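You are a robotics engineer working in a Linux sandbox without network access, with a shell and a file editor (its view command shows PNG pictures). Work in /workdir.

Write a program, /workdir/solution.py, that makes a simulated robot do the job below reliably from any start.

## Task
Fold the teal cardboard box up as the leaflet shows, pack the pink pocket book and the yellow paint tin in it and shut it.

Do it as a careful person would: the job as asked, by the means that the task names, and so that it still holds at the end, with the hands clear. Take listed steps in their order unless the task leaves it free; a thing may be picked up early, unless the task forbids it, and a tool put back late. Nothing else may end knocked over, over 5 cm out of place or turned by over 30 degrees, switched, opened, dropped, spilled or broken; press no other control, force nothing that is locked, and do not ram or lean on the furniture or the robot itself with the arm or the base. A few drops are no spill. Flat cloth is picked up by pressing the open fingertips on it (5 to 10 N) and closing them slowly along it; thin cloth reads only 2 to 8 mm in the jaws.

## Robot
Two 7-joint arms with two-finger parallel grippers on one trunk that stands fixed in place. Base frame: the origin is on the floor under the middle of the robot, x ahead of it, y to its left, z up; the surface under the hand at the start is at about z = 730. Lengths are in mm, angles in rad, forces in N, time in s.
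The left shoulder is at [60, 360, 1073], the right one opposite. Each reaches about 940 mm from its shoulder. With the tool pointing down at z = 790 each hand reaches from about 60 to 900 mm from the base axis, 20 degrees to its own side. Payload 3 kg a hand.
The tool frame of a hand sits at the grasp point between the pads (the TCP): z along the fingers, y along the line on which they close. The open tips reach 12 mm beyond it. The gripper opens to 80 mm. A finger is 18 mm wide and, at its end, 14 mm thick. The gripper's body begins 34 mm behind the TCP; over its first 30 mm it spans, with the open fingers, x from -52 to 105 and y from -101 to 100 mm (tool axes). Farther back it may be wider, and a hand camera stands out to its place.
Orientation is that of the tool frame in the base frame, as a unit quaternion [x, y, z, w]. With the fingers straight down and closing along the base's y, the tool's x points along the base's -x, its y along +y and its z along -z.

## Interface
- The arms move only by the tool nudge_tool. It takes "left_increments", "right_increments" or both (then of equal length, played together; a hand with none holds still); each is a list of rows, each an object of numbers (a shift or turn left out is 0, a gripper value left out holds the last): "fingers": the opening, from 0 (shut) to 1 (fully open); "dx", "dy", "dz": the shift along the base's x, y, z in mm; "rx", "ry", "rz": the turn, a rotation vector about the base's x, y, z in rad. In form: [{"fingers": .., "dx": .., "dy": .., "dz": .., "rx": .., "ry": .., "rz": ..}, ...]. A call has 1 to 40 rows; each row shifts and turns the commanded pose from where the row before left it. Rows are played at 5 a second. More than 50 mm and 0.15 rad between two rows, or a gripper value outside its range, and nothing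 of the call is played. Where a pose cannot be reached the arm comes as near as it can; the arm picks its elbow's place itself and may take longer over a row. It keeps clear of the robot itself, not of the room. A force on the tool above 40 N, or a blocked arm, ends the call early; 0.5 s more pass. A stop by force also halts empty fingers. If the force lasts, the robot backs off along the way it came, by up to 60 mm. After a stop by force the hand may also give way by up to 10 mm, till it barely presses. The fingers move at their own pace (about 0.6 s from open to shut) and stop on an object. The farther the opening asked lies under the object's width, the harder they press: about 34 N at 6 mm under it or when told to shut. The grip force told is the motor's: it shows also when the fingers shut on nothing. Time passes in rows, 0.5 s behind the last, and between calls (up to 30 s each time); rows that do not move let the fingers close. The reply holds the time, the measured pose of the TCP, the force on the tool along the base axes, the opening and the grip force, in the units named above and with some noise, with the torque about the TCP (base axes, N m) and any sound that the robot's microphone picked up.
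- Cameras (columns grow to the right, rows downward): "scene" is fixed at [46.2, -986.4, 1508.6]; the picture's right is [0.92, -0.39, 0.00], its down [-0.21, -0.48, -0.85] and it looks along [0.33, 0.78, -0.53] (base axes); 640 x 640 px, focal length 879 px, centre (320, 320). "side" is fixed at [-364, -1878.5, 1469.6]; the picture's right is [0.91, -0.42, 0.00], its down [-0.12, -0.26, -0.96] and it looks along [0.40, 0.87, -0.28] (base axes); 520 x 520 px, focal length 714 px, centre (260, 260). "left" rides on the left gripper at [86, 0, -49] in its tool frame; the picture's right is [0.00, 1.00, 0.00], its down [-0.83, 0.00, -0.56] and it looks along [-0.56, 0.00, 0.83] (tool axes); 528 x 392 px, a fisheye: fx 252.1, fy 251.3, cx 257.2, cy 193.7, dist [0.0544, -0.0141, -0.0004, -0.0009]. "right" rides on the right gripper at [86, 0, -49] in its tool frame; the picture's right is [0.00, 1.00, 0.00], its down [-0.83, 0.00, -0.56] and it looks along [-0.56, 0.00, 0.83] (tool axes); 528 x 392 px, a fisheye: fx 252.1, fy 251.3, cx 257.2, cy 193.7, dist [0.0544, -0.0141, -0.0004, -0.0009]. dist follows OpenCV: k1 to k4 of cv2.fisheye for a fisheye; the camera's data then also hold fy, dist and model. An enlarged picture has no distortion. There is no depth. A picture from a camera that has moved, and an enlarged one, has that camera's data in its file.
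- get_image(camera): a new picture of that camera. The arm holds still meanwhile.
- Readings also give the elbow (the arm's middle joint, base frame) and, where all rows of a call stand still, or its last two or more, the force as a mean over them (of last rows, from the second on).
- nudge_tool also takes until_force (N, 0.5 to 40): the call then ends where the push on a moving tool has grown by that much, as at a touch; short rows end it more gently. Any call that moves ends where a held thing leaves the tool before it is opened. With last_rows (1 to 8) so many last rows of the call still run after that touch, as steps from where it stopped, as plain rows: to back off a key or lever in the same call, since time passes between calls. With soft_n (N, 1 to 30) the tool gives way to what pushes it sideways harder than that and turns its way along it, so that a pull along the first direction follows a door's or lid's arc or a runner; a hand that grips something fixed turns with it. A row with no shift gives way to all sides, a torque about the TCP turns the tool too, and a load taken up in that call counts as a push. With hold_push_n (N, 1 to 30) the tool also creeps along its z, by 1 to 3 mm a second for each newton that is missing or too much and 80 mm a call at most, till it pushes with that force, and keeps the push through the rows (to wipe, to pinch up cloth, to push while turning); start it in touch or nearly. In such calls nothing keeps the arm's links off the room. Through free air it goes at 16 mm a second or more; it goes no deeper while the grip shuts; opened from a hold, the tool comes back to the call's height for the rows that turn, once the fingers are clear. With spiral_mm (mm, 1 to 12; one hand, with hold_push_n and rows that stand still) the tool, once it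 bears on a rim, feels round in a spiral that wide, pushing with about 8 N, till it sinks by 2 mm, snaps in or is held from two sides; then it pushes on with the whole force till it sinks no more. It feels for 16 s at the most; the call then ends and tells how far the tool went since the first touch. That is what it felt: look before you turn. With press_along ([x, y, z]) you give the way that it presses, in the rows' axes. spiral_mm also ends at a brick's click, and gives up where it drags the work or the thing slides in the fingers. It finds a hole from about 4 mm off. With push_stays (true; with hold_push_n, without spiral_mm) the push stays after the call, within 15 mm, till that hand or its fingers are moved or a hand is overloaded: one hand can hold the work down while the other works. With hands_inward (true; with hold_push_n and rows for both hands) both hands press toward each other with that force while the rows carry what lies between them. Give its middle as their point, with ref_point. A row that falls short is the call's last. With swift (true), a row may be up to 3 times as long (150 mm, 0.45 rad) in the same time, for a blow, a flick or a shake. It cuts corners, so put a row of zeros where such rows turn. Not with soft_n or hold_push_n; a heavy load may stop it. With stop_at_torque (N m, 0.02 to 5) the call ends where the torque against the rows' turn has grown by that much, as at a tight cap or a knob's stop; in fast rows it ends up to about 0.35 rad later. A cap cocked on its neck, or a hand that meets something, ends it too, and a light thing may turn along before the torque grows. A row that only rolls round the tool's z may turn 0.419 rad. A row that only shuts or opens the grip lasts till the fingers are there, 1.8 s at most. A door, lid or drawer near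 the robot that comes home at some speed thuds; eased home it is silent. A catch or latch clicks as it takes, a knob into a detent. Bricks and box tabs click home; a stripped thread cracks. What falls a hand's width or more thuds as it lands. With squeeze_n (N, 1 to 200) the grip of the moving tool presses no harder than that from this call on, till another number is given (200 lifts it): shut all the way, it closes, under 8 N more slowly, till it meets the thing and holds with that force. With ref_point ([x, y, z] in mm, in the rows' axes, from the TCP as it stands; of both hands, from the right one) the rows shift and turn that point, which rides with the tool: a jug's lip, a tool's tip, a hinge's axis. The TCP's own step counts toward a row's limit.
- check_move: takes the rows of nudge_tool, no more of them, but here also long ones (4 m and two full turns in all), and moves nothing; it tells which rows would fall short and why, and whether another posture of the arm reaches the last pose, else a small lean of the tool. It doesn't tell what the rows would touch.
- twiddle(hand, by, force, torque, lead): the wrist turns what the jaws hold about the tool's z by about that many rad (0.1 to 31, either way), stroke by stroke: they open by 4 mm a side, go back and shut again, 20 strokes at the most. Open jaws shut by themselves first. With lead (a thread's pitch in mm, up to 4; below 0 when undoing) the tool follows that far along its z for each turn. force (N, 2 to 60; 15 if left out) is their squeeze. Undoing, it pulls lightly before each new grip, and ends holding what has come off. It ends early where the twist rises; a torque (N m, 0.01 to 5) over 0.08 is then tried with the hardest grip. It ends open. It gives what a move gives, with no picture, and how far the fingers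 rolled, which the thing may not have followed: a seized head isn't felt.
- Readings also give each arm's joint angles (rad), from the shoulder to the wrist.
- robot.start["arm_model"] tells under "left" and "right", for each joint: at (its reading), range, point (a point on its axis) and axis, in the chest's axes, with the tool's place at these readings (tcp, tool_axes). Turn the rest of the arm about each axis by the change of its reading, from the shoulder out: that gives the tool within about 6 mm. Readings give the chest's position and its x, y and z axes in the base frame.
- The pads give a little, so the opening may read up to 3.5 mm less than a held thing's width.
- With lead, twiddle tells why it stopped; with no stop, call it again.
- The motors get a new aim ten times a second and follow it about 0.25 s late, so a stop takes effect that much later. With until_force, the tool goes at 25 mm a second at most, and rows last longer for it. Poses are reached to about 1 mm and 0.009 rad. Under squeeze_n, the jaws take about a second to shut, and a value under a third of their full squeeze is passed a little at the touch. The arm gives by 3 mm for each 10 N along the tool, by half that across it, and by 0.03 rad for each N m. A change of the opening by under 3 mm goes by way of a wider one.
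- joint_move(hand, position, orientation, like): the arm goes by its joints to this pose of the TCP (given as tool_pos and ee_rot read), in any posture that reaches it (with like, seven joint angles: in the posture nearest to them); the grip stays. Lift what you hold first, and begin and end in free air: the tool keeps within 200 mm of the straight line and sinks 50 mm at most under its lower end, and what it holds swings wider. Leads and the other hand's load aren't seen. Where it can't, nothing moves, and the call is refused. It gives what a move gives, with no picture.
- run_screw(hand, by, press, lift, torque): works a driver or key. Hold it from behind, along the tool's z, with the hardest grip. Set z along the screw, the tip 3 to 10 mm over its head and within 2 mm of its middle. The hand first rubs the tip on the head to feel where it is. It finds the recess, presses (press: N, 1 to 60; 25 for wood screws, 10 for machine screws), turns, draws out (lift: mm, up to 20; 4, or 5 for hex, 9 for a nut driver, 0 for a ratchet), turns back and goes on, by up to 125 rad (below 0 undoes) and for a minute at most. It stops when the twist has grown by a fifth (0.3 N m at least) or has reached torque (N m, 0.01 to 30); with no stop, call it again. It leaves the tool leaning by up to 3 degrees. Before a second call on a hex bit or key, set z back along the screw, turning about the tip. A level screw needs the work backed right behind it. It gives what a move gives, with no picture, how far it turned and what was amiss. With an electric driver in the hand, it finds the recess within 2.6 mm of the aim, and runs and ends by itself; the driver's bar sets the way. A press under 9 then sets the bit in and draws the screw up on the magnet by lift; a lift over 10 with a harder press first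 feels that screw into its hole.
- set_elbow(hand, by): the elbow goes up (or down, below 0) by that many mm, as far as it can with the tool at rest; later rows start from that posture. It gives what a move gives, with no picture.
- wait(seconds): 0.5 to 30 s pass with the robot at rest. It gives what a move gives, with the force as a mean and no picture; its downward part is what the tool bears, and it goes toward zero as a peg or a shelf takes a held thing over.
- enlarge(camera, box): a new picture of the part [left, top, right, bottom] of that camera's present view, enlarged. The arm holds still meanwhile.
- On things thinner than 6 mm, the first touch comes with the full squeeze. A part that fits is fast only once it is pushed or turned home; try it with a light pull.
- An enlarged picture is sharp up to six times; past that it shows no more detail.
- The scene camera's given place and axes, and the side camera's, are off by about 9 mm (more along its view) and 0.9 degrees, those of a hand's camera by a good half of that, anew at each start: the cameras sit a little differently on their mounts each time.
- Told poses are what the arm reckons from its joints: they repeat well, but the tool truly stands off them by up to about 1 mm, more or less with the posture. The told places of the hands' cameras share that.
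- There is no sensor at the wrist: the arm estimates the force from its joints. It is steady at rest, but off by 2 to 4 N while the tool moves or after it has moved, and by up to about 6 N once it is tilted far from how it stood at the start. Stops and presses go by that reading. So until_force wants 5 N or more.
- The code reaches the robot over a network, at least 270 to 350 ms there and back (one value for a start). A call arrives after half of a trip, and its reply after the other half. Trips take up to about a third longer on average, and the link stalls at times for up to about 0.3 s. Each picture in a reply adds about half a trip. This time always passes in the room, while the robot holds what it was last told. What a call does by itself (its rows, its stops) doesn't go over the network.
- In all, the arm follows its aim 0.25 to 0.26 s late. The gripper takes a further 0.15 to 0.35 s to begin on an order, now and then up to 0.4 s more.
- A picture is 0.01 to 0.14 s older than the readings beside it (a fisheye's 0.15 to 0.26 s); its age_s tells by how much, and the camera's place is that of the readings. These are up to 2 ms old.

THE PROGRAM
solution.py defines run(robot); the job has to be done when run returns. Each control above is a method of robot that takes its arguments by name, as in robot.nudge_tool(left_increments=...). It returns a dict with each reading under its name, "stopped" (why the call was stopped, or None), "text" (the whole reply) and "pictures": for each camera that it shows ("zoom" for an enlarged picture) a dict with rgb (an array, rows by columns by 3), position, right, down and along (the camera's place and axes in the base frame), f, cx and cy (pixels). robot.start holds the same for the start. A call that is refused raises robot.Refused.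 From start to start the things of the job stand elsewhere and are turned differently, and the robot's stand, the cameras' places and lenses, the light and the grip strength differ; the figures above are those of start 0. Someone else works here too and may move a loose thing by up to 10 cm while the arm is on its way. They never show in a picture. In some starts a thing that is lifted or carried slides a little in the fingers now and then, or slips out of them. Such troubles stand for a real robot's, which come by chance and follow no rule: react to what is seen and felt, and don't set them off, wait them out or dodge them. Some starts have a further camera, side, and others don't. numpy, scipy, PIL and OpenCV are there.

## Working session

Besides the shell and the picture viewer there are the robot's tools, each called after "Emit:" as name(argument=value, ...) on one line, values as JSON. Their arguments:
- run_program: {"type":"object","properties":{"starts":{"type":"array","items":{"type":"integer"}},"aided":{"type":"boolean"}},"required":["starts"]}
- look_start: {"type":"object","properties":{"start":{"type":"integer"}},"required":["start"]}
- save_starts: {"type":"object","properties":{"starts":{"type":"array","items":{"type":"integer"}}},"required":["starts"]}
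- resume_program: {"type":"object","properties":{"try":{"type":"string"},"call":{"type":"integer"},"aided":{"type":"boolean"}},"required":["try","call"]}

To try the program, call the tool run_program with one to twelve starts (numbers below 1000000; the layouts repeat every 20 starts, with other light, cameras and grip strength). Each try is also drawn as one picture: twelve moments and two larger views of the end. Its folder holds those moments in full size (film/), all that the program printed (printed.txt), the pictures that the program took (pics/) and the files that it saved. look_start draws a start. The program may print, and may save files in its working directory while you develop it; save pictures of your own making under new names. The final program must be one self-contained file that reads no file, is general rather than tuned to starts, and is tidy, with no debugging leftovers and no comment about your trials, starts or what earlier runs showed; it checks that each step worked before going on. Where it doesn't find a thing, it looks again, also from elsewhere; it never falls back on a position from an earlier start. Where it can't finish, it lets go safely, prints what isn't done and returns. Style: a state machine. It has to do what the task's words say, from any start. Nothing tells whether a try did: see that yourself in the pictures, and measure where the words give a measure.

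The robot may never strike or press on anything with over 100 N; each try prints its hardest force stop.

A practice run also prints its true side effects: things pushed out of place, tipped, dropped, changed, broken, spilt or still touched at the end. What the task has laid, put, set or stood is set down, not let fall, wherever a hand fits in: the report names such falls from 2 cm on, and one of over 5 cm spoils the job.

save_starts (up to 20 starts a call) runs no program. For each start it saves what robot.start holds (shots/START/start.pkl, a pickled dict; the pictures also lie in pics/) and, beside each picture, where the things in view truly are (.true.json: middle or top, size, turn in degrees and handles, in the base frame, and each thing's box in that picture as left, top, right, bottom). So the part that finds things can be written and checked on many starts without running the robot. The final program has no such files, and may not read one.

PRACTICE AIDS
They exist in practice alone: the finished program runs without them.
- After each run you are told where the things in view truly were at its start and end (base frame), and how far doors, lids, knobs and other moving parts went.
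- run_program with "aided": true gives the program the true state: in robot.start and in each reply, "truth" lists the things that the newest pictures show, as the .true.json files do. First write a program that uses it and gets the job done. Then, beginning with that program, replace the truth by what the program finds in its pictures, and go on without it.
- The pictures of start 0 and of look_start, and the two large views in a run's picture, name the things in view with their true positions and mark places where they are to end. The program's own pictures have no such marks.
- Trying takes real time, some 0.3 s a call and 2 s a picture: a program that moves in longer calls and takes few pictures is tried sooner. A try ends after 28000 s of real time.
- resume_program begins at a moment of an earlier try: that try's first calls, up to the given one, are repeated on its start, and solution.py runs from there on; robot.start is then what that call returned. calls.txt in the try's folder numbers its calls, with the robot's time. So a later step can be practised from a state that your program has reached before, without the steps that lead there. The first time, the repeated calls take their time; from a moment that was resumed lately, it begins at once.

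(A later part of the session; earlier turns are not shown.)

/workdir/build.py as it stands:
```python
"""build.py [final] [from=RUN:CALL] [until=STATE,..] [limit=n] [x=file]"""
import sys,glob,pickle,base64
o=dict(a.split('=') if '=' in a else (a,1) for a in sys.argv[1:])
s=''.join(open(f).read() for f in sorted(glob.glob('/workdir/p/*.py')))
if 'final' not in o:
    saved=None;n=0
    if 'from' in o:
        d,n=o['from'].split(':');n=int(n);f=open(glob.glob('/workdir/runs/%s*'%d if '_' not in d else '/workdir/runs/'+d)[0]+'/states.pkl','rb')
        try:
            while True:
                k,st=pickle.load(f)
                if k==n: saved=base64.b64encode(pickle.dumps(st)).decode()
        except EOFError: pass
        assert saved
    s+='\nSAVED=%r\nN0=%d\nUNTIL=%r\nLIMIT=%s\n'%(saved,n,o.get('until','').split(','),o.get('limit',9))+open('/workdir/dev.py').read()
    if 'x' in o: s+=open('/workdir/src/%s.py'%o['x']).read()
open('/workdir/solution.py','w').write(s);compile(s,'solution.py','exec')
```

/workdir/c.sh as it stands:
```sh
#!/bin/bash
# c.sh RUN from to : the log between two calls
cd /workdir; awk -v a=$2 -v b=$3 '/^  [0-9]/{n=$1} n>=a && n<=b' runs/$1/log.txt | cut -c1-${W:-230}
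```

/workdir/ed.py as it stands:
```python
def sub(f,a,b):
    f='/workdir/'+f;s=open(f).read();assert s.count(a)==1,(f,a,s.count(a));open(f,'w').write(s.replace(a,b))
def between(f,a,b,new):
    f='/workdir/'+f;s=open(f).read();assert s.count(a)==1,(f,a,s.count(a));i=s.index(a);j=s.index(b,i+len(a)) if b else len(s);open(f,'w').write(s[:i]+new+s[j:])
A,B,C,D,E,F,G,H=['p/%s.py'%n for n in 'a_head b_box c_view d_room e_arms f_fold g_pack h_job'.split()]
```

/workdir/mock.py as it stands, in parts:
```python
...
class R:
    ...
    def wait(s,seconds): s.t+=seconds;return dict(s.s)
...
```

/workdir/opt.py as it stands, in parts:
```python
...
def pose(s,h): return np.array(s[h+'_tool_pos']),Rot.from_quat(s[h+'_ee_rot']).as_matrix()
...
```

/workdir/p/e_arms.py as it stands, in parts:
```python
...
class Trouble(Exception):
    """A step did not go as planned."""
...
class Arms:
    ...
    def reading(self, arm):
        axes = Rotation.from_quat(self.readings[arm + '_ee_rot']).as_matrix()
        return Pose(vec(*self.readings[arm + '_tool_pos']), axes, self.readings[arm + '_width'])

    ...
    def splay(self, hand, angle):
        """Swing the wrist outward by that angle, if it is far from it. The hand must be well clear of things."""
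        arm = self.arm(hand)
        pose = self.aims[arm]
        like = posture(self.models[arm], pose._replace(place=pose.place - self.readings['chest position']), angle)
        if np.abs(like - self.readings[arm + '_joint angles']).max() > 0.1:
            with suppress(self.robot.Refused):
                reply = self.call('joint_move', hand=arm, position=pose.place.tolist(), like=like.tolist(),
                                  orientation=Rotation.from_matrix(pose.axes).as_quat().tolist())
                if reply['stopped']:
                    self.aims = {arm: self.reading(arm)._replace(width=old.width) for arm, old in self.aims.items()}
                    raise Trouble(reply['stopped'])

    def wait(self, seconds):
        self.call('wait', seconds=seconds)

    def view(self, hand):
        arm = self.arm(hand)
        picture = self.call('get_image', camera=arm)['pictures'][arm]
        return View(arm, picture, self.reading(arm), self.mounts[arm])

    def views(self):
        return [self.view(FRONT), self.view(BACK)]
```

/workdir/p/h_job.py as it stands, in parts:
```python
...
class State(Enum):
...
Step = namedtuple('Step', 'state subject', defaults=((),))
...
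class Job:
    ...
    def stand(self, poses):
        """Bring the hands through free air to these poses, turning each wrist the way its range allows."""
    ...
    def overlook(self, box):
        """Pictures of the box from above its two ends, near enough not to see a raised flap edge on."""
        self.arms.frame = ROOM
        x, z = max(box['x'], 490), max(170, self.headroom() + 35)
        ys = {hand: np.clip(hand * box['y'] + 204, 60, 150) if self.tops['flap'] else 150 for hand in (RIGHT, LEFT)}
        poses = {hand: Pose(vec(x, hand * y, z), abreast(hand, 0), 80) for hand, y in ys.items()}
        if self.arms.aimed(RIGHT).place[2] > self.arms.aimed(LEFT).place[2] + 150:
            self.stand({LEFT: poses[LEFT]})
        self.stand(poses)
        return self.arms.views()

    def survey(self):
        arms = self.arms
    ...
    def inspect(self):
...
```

```bash
cd /workdir && ./s.sh 102; ./c.sh 103_start3013 222 236; echo; ./c.sh 101_start3013 222 236; echo; ./c.sh 102_start3013 222 236; sed -n 170,200p p/f_fold.py; cat runs/100_start3013/printed.txt
```

```text
#### 102_start3013 256 551.4:
  224 JM right [-0.1 0.3 0.5 2.2 -0.2 0.7 -1. ] dq 0.03 t515 | x=574 y=-53 fr=89 to=86 in=93 fl=21 sN=89 eNf=90 sF=89 eFf=90 z=1
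  225 JM left [0.2 0.3 0.2 2.2 -0.1 0.7 -1.1] dq 0.01 t517 |
  226 f[96 -85 96] e[0. -0.8 -0.3] F[2 -1 0] w80 b[-8 324 75] e[0.7 -0.3 -0.2] F[0 0 2] w12 | eFb=84
    fit 3 share 0.73 moved 0.7 (0.1s)
  229 f[97 -79 62] e[0.6 0.3 5.9] F[-2 2 12] w80 |
  230 f[97 -79 62] e[1.2 -0.5 5.7] F[-1 0 13] w80 b[-8 120 228] e[0.2 -0.4 1. ] F[-2 2 0] w12 | fr=90 ba=60 li=21 fl=26 eNf=90 eFf=90 ti=2 z=2 eFb=87
  231 f[97 -79 62] e[1.2 -0.2 5.8] F[0 -1 13] w80 b[-8 -7 200] e[1. 27.8 18.1] F[-2 1 1] w12 | fr=89 ba=90 li=30 eNf=90 eFf=90 ti=0 z=1 eFb=90 ## left hand out of reach, approached as far as the arm can: row 12 (row 12: the arm wo
  232 f[97 -79 62] e[1.3 -0.2 5.6] F[0 0 18] w80 b[-8 -8 200] e[1. 26.5 17.4] F[-1 1 0] w12 | ## left hand out of reach, approached as far as the arm can: row 1 (row 1: the arm would meet the other arm; short by 4.0 mm and 0.0 rad
!! Could not fold the back wall up: a pose is out of reach. Looking again.
== 232 t=536 INSPECT 
  233 f[668 -130 72] e[-2. 0.8 -8.5] F[1 2 0] w80 | y=-56 z=0
  234 f[571 -150 201] e[-2.1 0.4 -8.6] F[2 1 0] w80 b[573 151 210] e[-0.1 1. -0.4] F[-2 0 2] w80 | x=581 y=-62 ya=-1 ba=42 li=12 fl=21
    fit 3 share 0.41 moved 13.4 (0.2s)
    fit 8 share 0.82 moved 1.3 (0.1s)
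   seen fr=89.5 to=88.0(+2.2) in=91.0(-2.3) ba=38.6(-3.0) li=16.1(+4.0) fl=20.5 sN=89.0 eNf=89.5 eNb=83.3 sF=89.0 eFf=89.5 eFb=85.8(-4.2) x=579.8(-1.4) y=-60.6(+1.8) ya=-0.8 elb 324.0 -336.0
== 236 t=539 FIND ['pocket book']

  224 JM right [-0.1 0.3 0.5 2.2 -0.2 0.7 -1. ] dq 0.03 t516 |
  225 JM left [0.2 0.3 0.2 2.2 -0.1 0.7 -1.1] dq 0.01 t517 |
  226 f[96 -84 97] e[-0.4 0.1 0.1] F[2 -1 -2] w80 b[-8 324 74] e[0.4 0. -0.3] F[-1 0 2] w12 |
    fit 3 share 0.74 moved 0.6 (0.1s)
  229 f[97 -79 62] e[0.5 0.1 5.8] F[-5 1 12] w80 |
  230 f[98 -79 62] e[1.6 -0.1 5.5] F[-1 -1 12] w80 b[-9 121 228] e[0.1 0.3 0.2] F[-3 3 1] w12 | x=575 ba=63 li=18 fl=26 eFb=87 ti=1 z=2
  231 f[98 -79 62] e[1.7 0. 5.6] F[0 -1 12] w80 b[-8 27 220] e[0.9 0.3 0.5] F[-2 0 1] w12 | ba=90 li=16 eFb=90 ti=0 z=1
  232 f[98 -79 62] e[1.7 0.1 5.6] F[0 -2 12] w80 |
  233 f[98 -79 62] e[1.6 0.1 5.6] F[2 -1 11] w80 b[-8 289 222] e[0.9 0.5 -0.3] F[-1 1 -1] w12 | ba=40 li=5.2 fl=21 eFb=85 z=0
== 233 t=542 INSPECT 
  234 f[669 -131 80] e[0. 0. 0.] F[0 1 0] w80 |
  235 f[572 -150 210] e[-0.8 -0.1 -0.1] F[0 1 -2] w80 b[574 150 210] e[1.6 0.2 0.4] F[0 0 1] w80 |
    fit 3 share 0.66 moved 1.2 (0.2s)
    fit 8 share 0.75 moved 1.6 (0.1s)
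   seen fr=89.5 to=88.0(+2.2) in=91.0(-2.3) ba=38.9 li=6.5(+1.5) fl=20.0 sN=89.0 eNf=89.5 eNb=83.6 sF=89.0 eFf=89.5 eFb=85.8 x=573.4(-1.4) y=-52.1(+1.9) ya=0.1 elb 328.0 -335.0
== 237 t=546 OPEN 

    arms.go({FRONT: arms.rise(FRONT, 80) + [pad(-130, 125, 60, 20, 0)]})
    if not closed:
        raise Trouble('its inner part has caught')


def latch_front(arms):
    """Press the doubled wall down till its tabs click into the floor."""
    tip = Tip(aim(180), 1)
    arms.go({FRONT: [tip.at((0, -73, 75))] + tip.land((0, -73, WALL_TOP), 0) + [tip.at((0, -73, 43), 1)] * 3})


def rim_finger(angle, reach, step=FAST, height=0):
    """The fingers behind the rim of the outstretched lid, when it has risen by that angle."""
    place = -10, WALL_Y + reach * cos(angle), max(3, reach * sin(angle) - 10) + height
    return Tip(abreast(BACK, np.interp(angle, (0, 30, 70, 105), (2, 10, 10, 24)), 8), 12, NOSE).at(place, step)


def raise_back(arms, flap):
    """Lead the lid over by its rim till the back wall stands against the ears, and let it spring back."""
    reach = np.hypot(191 + 40 * cos(flap), 40 * sin(flap))
    arms.go({BACK: [rim_finger(0, 238, height=10), rim_finger(0, 238, 3), rim_finger(3, reach + 1, 3)]
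             + [rim_finger(angle, reach - np.interp(angle, (3, 6, 30, 90), (0, 8, 3, -5)))
                for angle in [*range(4, 10), *range(10, 107, 3)]]})
    arms.wait(2)
    arms.go({BACK: [rim_finger(angle, reach + 2) for angle in range(102, 37, -4)]
             + [rim_finger(38, 255), rim_finger(38, 255, height=65)]})


def lid_presser(back, lid, height=CARD, step=FAST):
    """The fingers over the inside of the lid's far end, at these angles of the back wall and the lid."""
    return PRESSER.at((0, WALL_Y + 48 * cos(back) + 132 * cos(back + lid),
Could not prise the rim of the lid off the table: the finger slid off its edge. Looking again.
Could not prise the rim of the lid off the table: the finger slid off its edge. Looking again.
Could not carry the paint tin: the box seems to have moved. Looking again.
Could not see how far the box is folded: it is not where it was. Looking again.
Could not find the box: stopped in row 5 (left hand): the arm was blocked (forearm on something outside); the commanded pose is now the measured one. Looking again.
Could not see how far the box is folded: it is not where it was. Looking again.
Could not find the box: stopped in row 5 (left hand): the arm was blocked (forearm on something outside); the commanded pose is now the measured one. Looking again.
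Could not see how far the box is folded: it is not where it was. Looking again.
Could not find the box: it is not in view. Looking again.
Could not see how far the box is folded: it is not where it was. Looking again.
Could not find the box: stopped in row 3 (left hand): the arm was blocked (forearm on something outside); the commanded pose is now the measured one. Looking again.
Could not see how far the box is folded: it is not where it was. Looking again.
Could not find the box: it is not in view. Looking again.
Could not see how far the box is folded: it is not where it was. Looking again.
Could not find the box: stopped in row 3 (left hand): the arm was blocked (forearm on something outside); the commanded pose is now the measured one. Looking again.
Could not see how far the box is folded: it is not where it was. Looking again.
Could not find the box: it is not in view. Looking again.
Could not see how far the box is folded: it is not where it was. Looking again.
Not done: find the box; pack the paint tin; shut the lid.
```

```bash
cd /workdir && python3 - <<'E'
from ed import *
sub(E,"""                if reply['stopped']:
                    self.aims = {arm: self.reading(arm)._replace(width=old.width) for arm, old in self.aims.items()}
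                    raise Trouble(reply['stopped'])

""","""                if reply['stopped']:
                    self.take_readings()
                    raise Trouble(reply['stopped'])

    def take_readings(self):
        self.aims = {arm: self.reading(arm)._replace(width=old.width) for arm, old in self.aims.items()}

    def realign(self):
        \"\"\"Bring the aims back to the hands, if a halt has left them apart. The hands must be in free air.\"\"\"
        if any(np.linalg.norm(self.reading(arm).place - pose.place) > 6 for arm, pose in self.aims.items()):
            self.wait(0.5)
            self.take_readings()

""")
sub(H,"""        self.stand(poses)
        return self.arms.views()
""","""        self.stand(poses)
        self.arms.realign()
        return self.arms.views()
""")
E
grep '^==' runs/101_start3013/log.txt | awk '{printf "%s:%s ",$2,$4}'; echo; grep '^==' runs/101_start3008/log.txt | awk '{printf "%s:%s ",$2,$4}'; echo
python3 build.py from=101_start3013:223 x=lost
```

```text
0:SURVEY 9:INSPECT 12:PLACE 20:INSPECT 24:PLACE 31:INSPECT 35:SIDE 46:INSPECT 50:SIDE 61:INSPECT 65:SIDE 73:INSPECT 78:SIDE 86:INSPECT 91:EAR 97:INSPECT 102:EAR 107:INSPECT 112:EAR 119:INSPECT 124:EAR 129:INSPECT 134:ROLL 154:INSPECT 157:ROLL 176:INSPECT 179:LATCH 184:INSPECT 188:PLACE 195:INSPECT 199:PRISE 208:INSPECT 212:PLACE 219:INSPECT 223:BACK 233:INSPECT 237:OPEN 245:INSPECT 249:PLACE 257:INSPECT 261:WING 274:INSPECT 278:WING 289:INSPECT 293:FLAP 302:INSPECT 306:FLAP 314:INSPECT 318:PLACE 325:INSPECT 329:FIND 333:CARRY 344:FIND 347:FIND 349:SLIDE 353:FIND 356:CARRY 366:FIND 368:INSPECT 372:SHUT 391:INSPECT 
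0:SURVEY 9:INSPECT 12:PLACE 19:INSPECT 23:SIDE 34:INSPECT 38:PLACE 44:INSPECT 48:SIDE 60:INSPECT 64:SIDE 73:INSPECT 78:SIDE 86:INSPECT 91:EAR 97:INSPECT 102:EAR 107:INSPECT 112:EAR 119:INSPECT 124:EAR 130:INSPECT 135:ROLL 161:INSPECT 164:LATCH 168:INSPECT 172:PLACE 179:INSPECT 183:PRISE 193:INSPECT 197:PLACE 204:INSPECT 208:BACK 218:INSPECT 222:OPEN 231:INSPECT 235:PLACE 242:INSPECT 246:WING 258:INSPECT 262:PLACE 268:INSPECT 272:WING 285:INSPECT 289:FLAP 298:INSPECT 302:PLACE 310:INSPECT 314:FIND 318:CARRY 329:FIND 332:FIND 334:CARRY 344:FIND 346:INSPECT 350:SHUT 369:INSPECT 
```

Emit:
resume_program(try="101_start3013", call=223, aided=true)

```text
start 3013: the program ran to its end; ended at 1013 s after 185 calls; force stops 0; side effects: none; picture: runs/104_start3013/film.png
truly, at the start (base frame, mm): teal cardboard box middle [618.0, -23.0, 731.0], turned 44.0 degrees; pink pocket book middle [724.0, 363.0, 740.0], turned -19.0 degrees; teal cardboard box inside top [617.0, -21.0, 733.0], turned 44.0 degrees; yellow paint tin middle [605.0, 468.0, 739.0], turned 167.0 degrees; teal cardboard box left back ear middle [472.0, -25.0, 731.0], turned to 0.0 degrees (shut 90.0, open 0.0); teal cardboard box left side middle [542.0, -97.0, 731.0], turned to 0.0 degrees (shut 90.0, open 0.0); teal cardboard box back wall middle [547.0, 49.0, 731.0], turned to -0.0 degrees (shut 90.0, open 0.0); teal cardboard box left lid wing middle [410.0, 53.0, 731.0], turned to 0.0 degrees (shut 90.0, open 0.0); teal cardboard box lid middle [480.0, 118.0, 731.0], turned to -0.0 degrees (shut 90.0, open 0.0); teal cardboard box left front ear middle [614.0, -170.0, 731.0], turned to -0.0 degrees (shut 90.0, open 0.0); teal cardboard box front wall middle [688.0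, -95.0, 731.0], turned to -0.0 degrees (shut 90.0, open 0.0); teal cardboard box right back ear middle [623.0, 123.0, 731.0], turned to 0.0 degrees (shut 90.0, open 0.0); teal cardboard box right side middle [693.0, 51.0, 731.0], turned to -0.0 degrees (shut 90.0, open 0.0); teal cardboard box lid flap middle [417.0, 183.0, 731.0], turned to 0.0 degrees (shut 90.0, open 0.0); teal cardboard box wall top middle [707.0, -114.0, 731.0], turned to -0.0 degrees (shut 90.0, open 0.0); teal cardboard box right lid wing middle [546.0, 186.0, 731.0], turned to 0.0 degrees (shut 90.0, open 0.0)
truly, at the end (base frame, mm): teal cardboard box middle [583.0, -59.0, 731.0], turned 0.0 degrees; pink pocket book middle [588.0, -88.0, 743.0], turned 1.0 degrees; teal cardboard box inside top [583.0, -58.0, 733.0], turned 0.0 degrees; yellow paint tin middle [586.0, -15.0, 742.0], turned 180.0 degrees; teal cardboard box wall top middle [583.0, -133.0, 780.0], turned to 85.9 degrees (shut 90.0, open 0.0); teal cardboard box lid flap middle [583.0, -125.0, 757.0], turned to 86.0 degrees (shut 90.0, open 0.0); teal cardboard box front wall middle [583.0, -136.0, 756.0], turned to 89.4 degrees (shut 90.0, open 0.0); teal cardboard box inner wall middle [583.0, -129.0, 756.0], turned to 93.2 degrees (shut 90.0, open 0.0); teal cardboard box lid middle [583.0, -52.0, 778.0], turned to 93.6 degrees (shut 90.0, open 0.0); teal cardboard box left lid wing middle [506.0, -55.0, 760.0], turned to 91.7 degrees (shut 90.0, open 0.0); teal cardboard box right lid wing middle [659.0, -55.0, 760.0], turned to 93.2 degrees (shut 90.0, open 0.0); teal cardboard box left side middle [501.0, -59.0, 756.0], turned to 89.5 degrees (shut 90.0, open 0.0); teal cardboard box right side middle [665.0, -59.0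, 756.0], turned to 89.5 degrees (shut 90.0, open 0.0); teal cardboard box back wall middle [583.0, 18.0, 756.0], turned to 87.4 degrees (shut 90.0, open 0.0); teal cardboard box right back ear middle [638.0, 14.0, 756.0], turned to 89.4 degrees (shut 90.0, open 0.0); teal cardboard box left back ear middle [528.0, 14.0, 756.0], turned to 89.4 degrees (shut 90.0, open 0.0)
truly, parts that move: teal cardboard box left back ear turns from 90 (shut) to 0 (open) degrees: 0 at the start, 0 to 90 on the way, 89.4 at the end; teal cardboard box left side turns from 90 (shut) to 0 (open) degrees: 0 at the start, 0 to 89.5 on the way, 89.5 at the end; teal cardboard box back wall turns from 90 (shut) to 0 (open) degrees: -0 at the start, -0.1 to 90.6 on the way, 87.4 at the end; teal cardboard box left lid wing turns from 90 (shut) to 0 (open) degrees: 0 at the start, 0 to 158 on the way, 91.7 at the end; teal cardboard box lid turns from 90 (shut) to 0 (open) degrees: -0 at the start, -0.5 to 93.6 on the way, 93.6 at the end; teal cardboard box left front ear turns from 90 (shut) to 0 (open) degrees: -0 at the start, -0 to 90.6 on the way, 89.6 at the end; teal cardboard box front wall turns from 90 (shut) to 0 (open) degrees: -0 at the start, -0 to 90.4 on the way, 89.4 at the end; teal cardboard box right back ear turns from 90 (shut) to 0 (open) degrees: 0 at the start, 0 to 90 on the way, 89.4 at the end
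```

```bash
cd /workdir && ./s.sh 104; ./c.sh 104_start3013 222 250
```

```text
#### 104_start3013 408 1012.6:>fr90,fl21,sN89,90,83,sF89,90,86,x573,y-52 226BACK>ba33(-7.2),li15(+12.3) 239OPEN !! stray 4100>ba1,li0 251BACK>ba40 263OPEN>ba1 274PLACE-154>x581,y-150 286WING->94,x575 303WING+>93 318FLAP>fl78 331PLACE054>x581,y-55 343FINDbook(139,417,-19) 347CARRYbook{touch} 358FINDbook(3,-32,0) 361FINDtin(20,522,-14) 363SLIDEtin 367FINDtin(20,470,-13) 370CARRYtin{touch} 380FINDtin(1,42,0) 386SHUT>ba84,li90,fl78(-8.4),eNb84(-5.5) !! The box is folded, packed and shut.
  224 f[621 -149 169] e[-1.8 0.9 -0.6] F[0 2 -1] w80 b[622 150 171] e[-1. 0.4 0.9] F[-1 -2 1] w80 | x=574 y=-53 fr=89 to=86 in=93 fl=21 sN=89 eNf=90 sF=89 eFf=90 z=1 eFb=84
    fit 3 share 0.33 moved 73.4 (0.2s)
    fit 6 share 0.83 moved 10.7 (0.1s)
   seen fr=89.5 to=88.0(+2.2) in=91.0(-2.3) fl=20.8 sN=89.0 eNf=89.5 eNb=83.4 sF=89.0 eFf=89.5 eFb=85.8 x=572.8(-1.3) y=-51.8(+1.5) ya=-0.1 elb 338.0 -348.0
== 226 t=515 BACK 
  227 JM left [0.1 0.4 0.3 2. -0.1 0.7 -1.1] dq 0.01 t518 | eNb=83
  228 f[94 -82 96] e[-1.6 1.8 -0.6] F[2 0 0] w80 b[-9 324 75] e[-0.4 -0.3 0.1] F[-2 0 3] w12 |
    fit 3 share 0.80 moved 0.7 (0.1s)
  231 f[95 -77 63] e[-1.2 2.3 6.1] F[-5 -1 15] w80 |
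  232 f[96 -77 63] e[0. 1.9 6. ] F[-1 -2 12] w80 b[-8 121 231] e[0.6 -0.1 1. ] F[-2 2 2] w12 | x=575 fr=90 ba=66 li=13 fl=26 eNf=91 ti=1 z=2 eFb=88
  233 f[96 -77 63] e[0. 1.8 6.1] F[-1 -2 14] w80 b[-9 25 223] e[0.3 -0.3 1.1] F[0 2 0] w12 | ba=90 li=15 fl=25 eNf=90 eFb=90
  234 f[96 -77 63] e[0.1 2. 6.1] F[0 -2 14] w80 |
  235 f[96 -77 63] e[0.2 2.4 6.1] F[-1 -2 14] w80 b[-8 290 223] e[0.9 1.1 1. ] F[-1 0 0] w12 | fr=89 ba=41 li=2.8 fl=21 ti=0 z=0 eFb=85
== 235 t=543 INSPECT 
  236 f[667 -130 79] e[-1.9 1. -1.3] F[1 2 0] w80 |
  237 f[570 -148 209] e[-2.4 1.5 -0.7] F[1 2 0] w80 b[574 150 211] e[1. 0.5 0.7] F[-2 1 1] w80 | eNb=85
    fit 3 share 0.58 moved 1.0 (0.2s)
    fit 8 share 0.62 moved 0.5 (0.1s)
   seen fr=89.5 to=88.0(+2.2) in=91.0(-2.3) ba=33.1(-7.2) li=15.0(+12.3) fl=21.0 sN=89.0 eNf=89.5 eNb=83.8 sF=89.0 eFf=89.5 eFb=85.8 x=573.1(-1.7) y=-51.4(+1.9) ya=-0.0 elb 331.0 -346.0
== 239 t=546 OPEN 
  240 JM left [0. 0.2 0.3 2.2 -0.1 0.8 -1.1] dq 0.04 t551 |
  241 f[95 -81 97] e[-1.4 2.9 0.6] F[2 -1 2] w80 b[0 161 230] e[-0. -0.1 0.2] F[-2 1 0] w50 |
    fit 3 share 0.59 moved 1.8 (0.1s)
!! stray 4100
  244 f[95 -76 63] e[-1.3 2.6 6.5] F[-3 -1 13] w80 |
  245 f[95 -76 63] e[-0.9 2.7 6.6] F[-3 -2 12] w80 b[-1 138 22] e[-0.8 0.2 -0.4] F[-1 1 2] w50 | ba=5.1 li=-0.5 eNb=84
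  246 f[95 -76 63] e[-0.8 2.7 6.6] F[-2 0 12] w80 b[0 138 15] e[0.2 0. 4. ] F[-4 2 9] w50 | ba=-0.0
  247 f[96 -76 64] e[-0.5 2.9 6.9] F[-1 -1 12] w80 b[0 138 15] e[0.3 0. 4. ] F[-4 2 10] w50 |
== 247 t=580 INSPECT 
  248 f[668 -129 80] e[-0.8 1.6 0.5] F[-1 -1 0] w80 b[573 86 79] e[-0.2 -0.2 -0.7] F[-2 1 1] w50 | ba=1.9
  249 f[572 -149 209] e[-1.6 1.3 -0.8] F[1 2 0] w80 b[573 150 210] e[0.1 0.2 -0.5] F[-2 1 1] w80 |
    fit 3 share 0.62 moved 3.7 (0.2s)
    fit 8 share 0.87 moved 6.4 (0.1s)
   seen fr=89.5 to=88.0(+2.1) in=91.0(-2.3) ba=1.1 li=0.3 fl=21.3 sN=89.0 eNf=89.5 eNb=83.7 sF=89.0 eFf=89.5 eFb=85.7 x=573.1(-1.7) y=-51.0(+1.7) ya=-0.1 elb 322.0 -344.0
== 251 t=584 BACK 
```

```bash
cd /workdir && cat > src/resurvey.py <<'E'
def experiment(job):
    for k in range(3):
        job.attempts[Step(State.SURVEY)]+=1; job.survey(); step=job.inspect()
        if k==0:
            for j in range(2):
                getattr(job,step.state.name.lower())(*step.subject); step=job.inspect()
E
python3 build.py x=resurvey
```

```text
(no output)
```

Emit:
run_program(starts=[3000,3009,3013], aided=true)

```text
start 3000: the program ran to its end; ended at 73 s after 45 calls; force stops 0; side effects: none; picture: runs/105_start3000/film.png
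truly, at the start (base frame, mm): teal cardboard box middle [433.0, -8.0, 731.0], turned -170.0 degrees; pink pocket book middle [385.0, 450.0, 740.0], turned -47.0 degrees; teal cardboard box inside top [433.0, -9.0, 733.0], turned -170.0 degrees; yellow paint tin middle [508.0, 322.0, 739.0], turned 170.0 degrees; box leaflet middle [696.0, 101.0, 863.0], turned -89.0 degrees; teal cardboard box left side middle [537.0, 11.0, 731.0], turned to -0.0 degrees (shut 90.0, open 0.0); teal cardboard box left front ear middle [519.0, 112.0, 731.0], turned to -0.0 degrees (shut 90.0, open 0.0); teal cardboard box front wall middle [416.0, 92.0, 731.0], turned to -0.0 degrees (shut 90.0, open 0.0); teal cardboard box wall top middle [411.0, 119.0, 731.0], turned to -0.0 degrees (shut 90.0, open 0.0); teal cardboard box inner wall middle [406.0, 145.0, 731.0], turned to 0.0 degrees (shut 90.0, open 0.0); teal cardboard box left back ear middle [554.0, -88.0, 731.0], turned to 0.0 degrees (shut 90.0, open 0.0); teal cardboard box back wall middle [451.0, -107.0, 731.0], turned to -0.0 degrees (shut 90.0, open 0.0); teal cardboard box right side middle [329.0, -26.0, 731.0], turned to 0.0 degrees (shut 90.0, open 0.0); teal cardboard box right front ear middle [311.0, 75.0, 731.0], turned to -0.0 degrees (shut 90.0, open 0.0); teal cardboard box right back ear middle [347.0, -125.0, 731.0], turned to 0.0 degrees (shut 90.0, open 0.0); teal cardboard box left lid wing middle [562.0, -187.0, 731.0], turned to 0.0 degrees (shut 90.0, open 0.0)
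truly, at the end (base frame, mm): teal cardboard box middle [384.0, 2.0, 732.0], turned -177.0 degrees; pink pocket book middle [385.0, 450.0, 740.0], turned -47.0 degrees; teal cardboard box inside top [384.0, 0.0, 733.0], turned -177.0 degrees; yellow paint tin middle [508.0, 322.0, 739.0], turned 170.0 degrees; teal cardboard box left front ear middle [484.0, 110.0, 732.0], turned to 0.0 degrees (shut 90.0, open 0.0); teal cardboard box left lid wing middle [490.0, -192.0, 732.0], turned to 0.2 degrees (shut 90.0, open 0.0); teal cardboard box left back ear middle [495.0, -92.0, 732.0], turned to 0.0 degrees (shut 90.0, open 0.0); teal cardboard box lid middle [395.0, -194.0, 731.0], turned to 0.0 degrees (shut 90.0, open 0.0); teal cardboard box back wall middle [390.0, -99.0, 731.0], turned to 0.0 degrees (shut 90.0, open 0.0); teal cardboard box inner wall middle [375.0, 157.0, 732.0], turned to -0.0 degrees (shut 90.0, open 0.0); teal cardboard box wall top middle [377.0, 130.0, 732.0], turned to 0.5 degrees (shut 90.0, open 0.0); teal cardboard box front wall middle [378.0, 103.0, 732.0], turned to -0.0 degrees (shut 90.0, open 0.0); teal cardboard box left side middle [489.0, 8.0, 732.0], turned to 0.0 degrees (shut 90.0, open 0.0); box leaflet middle [696.0, 101.0, 863.0], turned -89.0 degrees; teal cardboard box lid flap middle [400.0, -285.0, 732.0], turned to 0.3 degrees (shut 90.0, open 0.0); teal cardboard box right lid wing middle [300.0, -202.0, 732.0], turned to 0.2 degrees (shut 90.0, open 0.0)
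truly, parts that move: teal cardboard box left side turns from 90 (shut) to 0 (open) degrees: -0 at the start, -0 to -0 on the way, 0 at the end; teal cardboard box left front ear turns from 90 (shut) to 0 (open) degrees: -0 at the start, -0 to -0 on the way, 0 at the end; teal cardboard box front wall turns from 90 (shut) to 0 (open) degrees: -0 at the start, -0.1 to -0 on the way, -0 at the end; teal cardboard box wall top turns from 90 (shut) to 0 (open) degrees: -0 at the start, -0 to 0.5 on the way, 0.5 at the end; teal cardboard box inner wall turns from 90 (shut) to 0 (open) degrees: 0 at the start, 0 to 0 on the way, -0 at the end; teal cardboard box left back ear turns from 90 (shut) to 0 (open) degrees: 0 at the start, 0 to 0 on the way, 0 at the end; teal cardboard box back wall turns from 90 (shut) to 0 (open) degrees: -0 at the start, -0.1 to -0 on the way, 0 at the end; teal cardboard box right side turns from 90 (shut) to 0 (open) degrees: 0 at the start, 0 to 0 on the way, 0 at the end

start 3009: the program ran to its end; ended at 76 s after 39 calls; force stops 0; side effects: none; picture: runs/105_start3009/film.png
truly, at the start (base frame, mm): teal cardboard box middle [587.0, 21.0, 731.0], turned 134.0 degrees; pink pocket book middle [443.0, 374.0, 740.0], turned -128.0 degrees; teal cardboard box inside top [586.0, 20.0, 733.0], turned 134.0 degrees; yellow paint tin middle [608.0, 332.0, 739.0], turned 35.0 degrees; teal cardboard box back wall middle [514.0, -49.0, 731.0], turned to -0.0 degrees (shut 90.0, open 0.0); teal cardboard box lid middle [446.0, -115.0, 731.0], turned to 0.0 degrees (shut 90.0, open 0.0); teal cardboard box right back ear middle [442.0, 28.0, 731.0], turned to 0.0 degrees (shut 90.0, open 0.0); teal cardboard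 box right lid wing middle [377.0, -48.0, 731.0], turned to 0.0 degrees (shut 90.0, open 0.0); teal cardboard box left back ear middle [588.0, -125.0, 731.0], turned to 0.0 degrees (shut 90.0, open 0.0); teal cardboard box left lid wing middle [509.0, -186.0, 731.0], turned to 0.0 degrees (shut 90.0, open 0.0); teal cardboard box lid flap middle [380.0, -178.0, 731.0], turned to 0.0 degrees (shut 90.0, open 0.0); teal cardboard box right side middle [514.0, 97.0, 731.0], turned to 0.0 degrees (shut 90.0, open 0.0); teal cardboard box left side middle [660.0, -55.0, 731.0], turned to -0.0 degrees (shut 90.0, open 0.0); teal cardboard box front wall middle [660.0, 91.0, 731.0], turned to -0.0 degrees (shut 90.0, open 0.0); teal cardboard box right front ear middle [588.0, 168.0, 731.0], turned to -0.0 degrees (shut 90.0, open 0.0); teal cardboard box wall top middle [680.0, 110.0, 731.0], turned to -0.0 degrees (shut 90.0, open 0.0)
truly, at the end (base frame, mm): teal cardboard box middle [587.0, 21.0, 731.0], turned 134.0 degrees; pink pocket book middle [443.0, 374.0, 740.0], turned -128.0 degrees; teal cardboard box inside top [586.0, 20.0, 733.0], turned 134.0 degrees; yellow paint tin middle [608.0, 332.0, 739.0], turned 35.0 degrees; teal cardboard box right front ear middle [588.0, 168.0, 731.0], turned to -0.0 degrees (shut 90.0, open 0.0); teal cardboard box left back ear middle [588.0, -125.0, 731.0], turned to 0.0 degrees (shut 90.0, open 0.0); teal cardboard box left lid wing middle [509.0, -186.0, 731.0], turned to 0.0 degrees (shut 90.0, open 0.0); teal cardboard box right side middle [514.0, 97.0, 731.0], turned to 0.0 degrees (shut 90.0, open 0.0); teal cardboard box front wall middle [660.0, 91.0, 731.0], turned to -0.0 degrees (shut 90.0, open 0.0);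 teal cardboard box wall top middle [680.0, 110.0, 731.0], turned to -0.0 degrees (shut 90.0, open 0.0); teal cardboard box inner wall middle [699.0, 128.0, 731.0], turned to 0.0 degrees (shut 90.0, open 0.0); teal cardboard box left side middle [660.0, -55.0, 731.0], turned to -0.0 degrees (shut 90.0, open 0.0); teal cardboard box back wall middle [514.0, -49.0, 731.0], turned to -0.0 degrees (shut 90.0, open 0.0); teal cardboard box lid middle [446.0, -115.0, 731.0], turned to 0.0 degrees (shut 90.0, open 0.0); teal cardboard box right back ear middle [442.0, 28.0, 731.0], turned to 0.0 degrees (shut 90.0, open 0.0); teal cardboard box left front ear middle [734.0, 16.0, 731.0], turned to -0.0 degrees (shut 90.0, open 0.0)
truly, parts that move: teal cardboard box back wall turns from 90 (shut) to 0 (open) degrees: -0 at the start, -0 to -0 on the way, -0 at the end; teal cardboard box lid turns from 90 (shut) to 0 (open) degrees: 0 at the start, 0 to 0 on the way, 0 at the end; teal cardboard box right back ear turns from 90 (shut) to 0 (open) degrees: 0 at the start, 0 to 0 on the way, 0 at the end; teal cardboard box right lid wing turns from 90 (shut) to 0 (open) degrees: 0 at the start, 0 to 0 on the way, 0 at the end; teal cardboard box left back ear turns from 90 (shut) to 0 (open) degrees: 0 at the start, 0 to 0 on the way, 0 at the end; teal cardboard box left lid wing turns from 90 (shut) to 0 (open) degrees: 0 at the start, 0 to 0 on the way, 0 at the end; teal cardboard box lid flap turns from 90 (shut) to 0 (open) degrees: 0 at the start, 0 to 0 on the way, 0 at the end; teal cardboard box right side turns from 90 (shut) to 0 (open) degrees: 0 at the start, 0 to 0 on the way, 0 at the end

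start 3013: the program ran to its end; ended at 79 s after 46 calls; force stops 0; side effects: none; picture: runs/105_start3013/film.png
truly, at the start (base frame, mm): teal cardboard box middle [618.0, -23.0, 731.0], turned 44.0 degrees; pink pocket book middle [724.0, 363.0, 740.0], turned -19.0 degrees; teal cardboard box inside top [617.0, -21.0, 733.0], turned 44.0 degrees; yellow paint tin middle [605.0, 468.0, 739.0], turned 167.0 degrees; teal cardboard box left back ear middle [472.0, -25.0, 731.0], turned to 0.0 degrees (shut 90.0, open 0.0); teal cardboard box left side middle [542.0, -97.0, 731.0], turned to 0.0 degrees (shut 90.0, open 0.0); teal cardboard box back wall middle [547.0, 49.0, 731.0], turned to -0.0 degrees (shut 90.0, open 0.0); teal cardboard box left lid wing middle [410.0, 53.0, 731.0], turned to 0.0 degrees (shut 90.0, open 0.0); teal cardboard box lid middle [480.0, 118.0, 731.0], turned to -0.0 degrees (shut 90.0, open 0.0); teal cardboard box left front ear middle [614.0, -170.0, 731.0], turned to -0.0 degrees (shut 90.0, open 0.0); teal cardboard box front wall middle [688.0, -95.0, 731.0], turned to -0.0 degrees (shut 90.0, open 0.0); teal cardboard box right back ear middle [623.0, 123.0, 731.0], turned to 0.0 degrees (shut 90.0, open 0.0); teal cardboard box right side middle [693.0, 51.0, 731.0], turned to -0.0 degrees (shut 90.0, open 0.0); teal cardboard box lid flap middle [417.0, 183.0, 731.0], turned to 0.0 degrees (shut 90.0, open 0.0); teal cardboard box wall top middle [707.0, -114.0, 731.0], turned to -0.0 degrees (shut 90.0, open 0.0); teal cardboard box right lid wing middle [546.0, 186.0, 731.0], turned to 0.0 degrees (shut 90.0, open 0.0)
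truly, at the end (base frame, mm): teal cardboard box middle [579.0, -50.0, 732.0], turned 2.0 degrees; pink pocket book middle [724.0, 363.0, 740.0], turned -19.0 degrees; teal cardboard box inside top [579.0, -48.0, 733.0], turned 2.0 degrees; yellow paint tin middle [605.0, 468.0, 739.0], turned 167.0 degrees; teal cardboard box front wall middle [582.0, -151.0, 732.0], turned to -0.0 degrees (shut 90.0, open 0.0); teal cardboard box lid middle [573.0, 146.0, 731.0], turned to 0.0 degrees (shut 90.0, open 0.0); teal cardboard box wall top middle [583.0, -178.0, 732.0], turned to 0.3 degrees (shut 90.0, open 0.0); teal cardboard box inner wall middle [583.0, -205.0, 732.0], turned to -0.0 degrees (shut 90.0, open 0.0); teal cardboard box lid flap middle [570.0, 237.0, 732.0], turned to 0.1 degrees (shut 90.0, open 0.0); teal cardboard box right lid wing middle [668.0, 152.0, 732.0], turned to 0.2 degrees (shut 90.0, open 0.0); teal cardboard box left front ear middle [476.0, -155.0, 732.0], turned to 0.0 degrees (shut 90.0, open 0.0); teal cardboard box back wall middle [576.0, 51.0, 732.0], turned to -0.0 degrees (shut 90.0, open 0.0); teal cardboard box left lid wing middle [478.0, 147.0, 732.0], turned to 0.2 degrees (shut 90.0, open 0.0); teal cardboard box right front ear middle [687.0, -149.0, 732.0], turned to 0.0 degrees (shut 90.0, open 0.0); teal cardboard box left side middle [473.0, -53.0, 732.0], turned to 0.0 degrees (shut 90.0, open 0.0); teal cardboard box right back ear middle [681.0, 53.0, 732.0], turned to 0.1 degrees (shut 90.0, open 0.0)
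truly, parts that move: teal cardboard box left back ear turns from 90 (shut) to 0 (open) degrees: 0 at the start, 0 to 0 on the way, 0 at the end; teal cardboard box left side turns from 90 (shut) to 0 (open) degrees: 0 at the start, 0 to 0 on the way, 0 at the end; teal cardboard box back wall turns from 90 (shut) to 0 (open) degrees: -0 at the start, -0.1 to -0 on the way, -0 at the end; teal cardboard box left lid wing turns from 90 (shut) to 0 (open) degrees: 0 at the start, 0 to 0.2 on the way, 0.2 at the end; teal cardboard box lid turns from 90 (shut) to 0 (open) degrees: -0 at the start, -0 to 0.1 on the way, 0 at the end; teal cardboard box left front ear turns from 90 (shut) to 0 (open) degrees: -0 at the start, -0 to -0 on the way, 0 at the end; teal cardboard box front wall turns from 90 (shut) to 0 (open) degrees: -0 at the start, -0 to -0 on the way, -0 at the end; teal cardboard box right back ear turns from 90 (shut) to 0 (open) degrees: 0 at the start, 0 to 0.1 on the way, 0.1 at the end
```

```bash
cd /workdir && ./s.sh 105; grep -E '^==|seen|fit|!!|##|Error|Trouble' runs/105_start3009/log.txt | cut -c1-200; tail -5 runs/105_start3009/log.txt
```

```text
#### 105_start3000 45 72.8: 0SURVEY>x434,y-7,ya-170 12PLACE->x389,y2 23PLACE- 33SURVEY 39SURVEY
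#### 105_start3009 39 75.6: 0SURVEY>x587,y20,ya134 12FINDbook(-356,-139,-82) 20FINDbook(-357,-139,-82) 27SURVEY 33SURVEY
#### 105_start3013 46 78.8: 0SURVEY>x616,y-21,ya44 12PLACE->x590,y-50,ya7 24PLACE->x577,ya2 34SURVEY 40SURVEY
== 0 t=0 SURVEY 
    fit 3 share 0.55 moved 8.6 (0.2s)
    fit 3 share 0.95 moved 5.9 (0.8s)
   seen x=587.3 y=19.8(-1.2) ya=133.7 elb 313.0 -262.0
== 9 t=10 INSPECT 
    fit 3 share 0.96 moved 0.2 (0.2s)
    fit 3 share 0.96 moved 0.0 (0.1s)
   seen x=587.4 y=20.0(-1.1) ya=133.7 elb 313.0 -287.0
== 12 t=14 FIND ['pocket book']
== 16 t=28 INSPECT 
    fit 3 share 0.96 moved 0.3 (0.2s)
    fit 3 share 0.96 moved 0.0 (0.1s)
   seen x=587.7 y=20.0(-1.1) ya=133.7 elb 192.0 -286.0
== 20 t=38 FIND ['pocket book']
== 23 t=49 INSPECT 
    fit 3 share 0.96 moved 0.4 (0.2s)
    fit 3 share 0.96 moved 0.0 (0.1s)
   seen x=587.7 y=20.2(-0.8) ya=133.6 elb 192.0 -285.0
== 27 t=59 SURVEY 
    fit 3 share 0.97 moved 2.6 (0.2s)
    fit 3 share 0.97 moved 2.6 (0.2s)
   seen x=587.1 y=19.6(-1.5) ya=133.7 elb 377.0 -335.0
== 30 t=63 INSPECT 
    fit 3 share 0.96 moved 0.7 (0.2s)
    fit 3 share 0.96 moved 0.0 (0.1s)
   seen x=587.6 y=20.1(-1.0) ya=133.7 elb 192.0 -282.0
== 33 t=67 SURVEY 
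    fit 3 share 0.96 moved 1.7 (0.2s)
    fit 3 share 0.96 moved 1.7 (0.2s)
   seen x=587.2 y=19.4(-1.6) ya=133.7 elb 434.0 -353.0
== 36 t=71 INSPECT 
    fit 3 share 0.96 moved 0.7 (0.2s)
    fit 3 share 0.96 moved 0.0 (0.1s)
   seen x=587.4 y=20.0(-1.0) ya=133.7 elb 189.0 -282.0
== 36 t=71 INSPECT 
  37 f[587 -149 170] e[0.1 0.7 0.4] F[0 -1 0] w80 b[586 150 169] e[-0.7 0.4 -0.8] F[1 1 0] w80 |
    fit 3 share 0.96 moved 0.7 (0.2s)
    fit 3 share 0.96 moved 0.0 (0.1s)
   seen x=587.4 y=20.0(-1.0) ya=133.7 elb 189.0 -282.0
```

```bash
cd /workdir && python3 build.py final && awk 'length>120' solution.py | wc -l && python3 -m pyflakes solution.py 2>&1 | head; grep -nE 'open\(|pickle|truth|start[0-9]|TODO|debug' solution.py; cp solution.py bak/solution106.py && cp -r p bak/p106 && md5sum solution.py
```

```text
0
python3.13: No module named pyflakes
1401:    def open(self):
36e4afc59599d60bffbdd2d0731b07c9  solution.py
```

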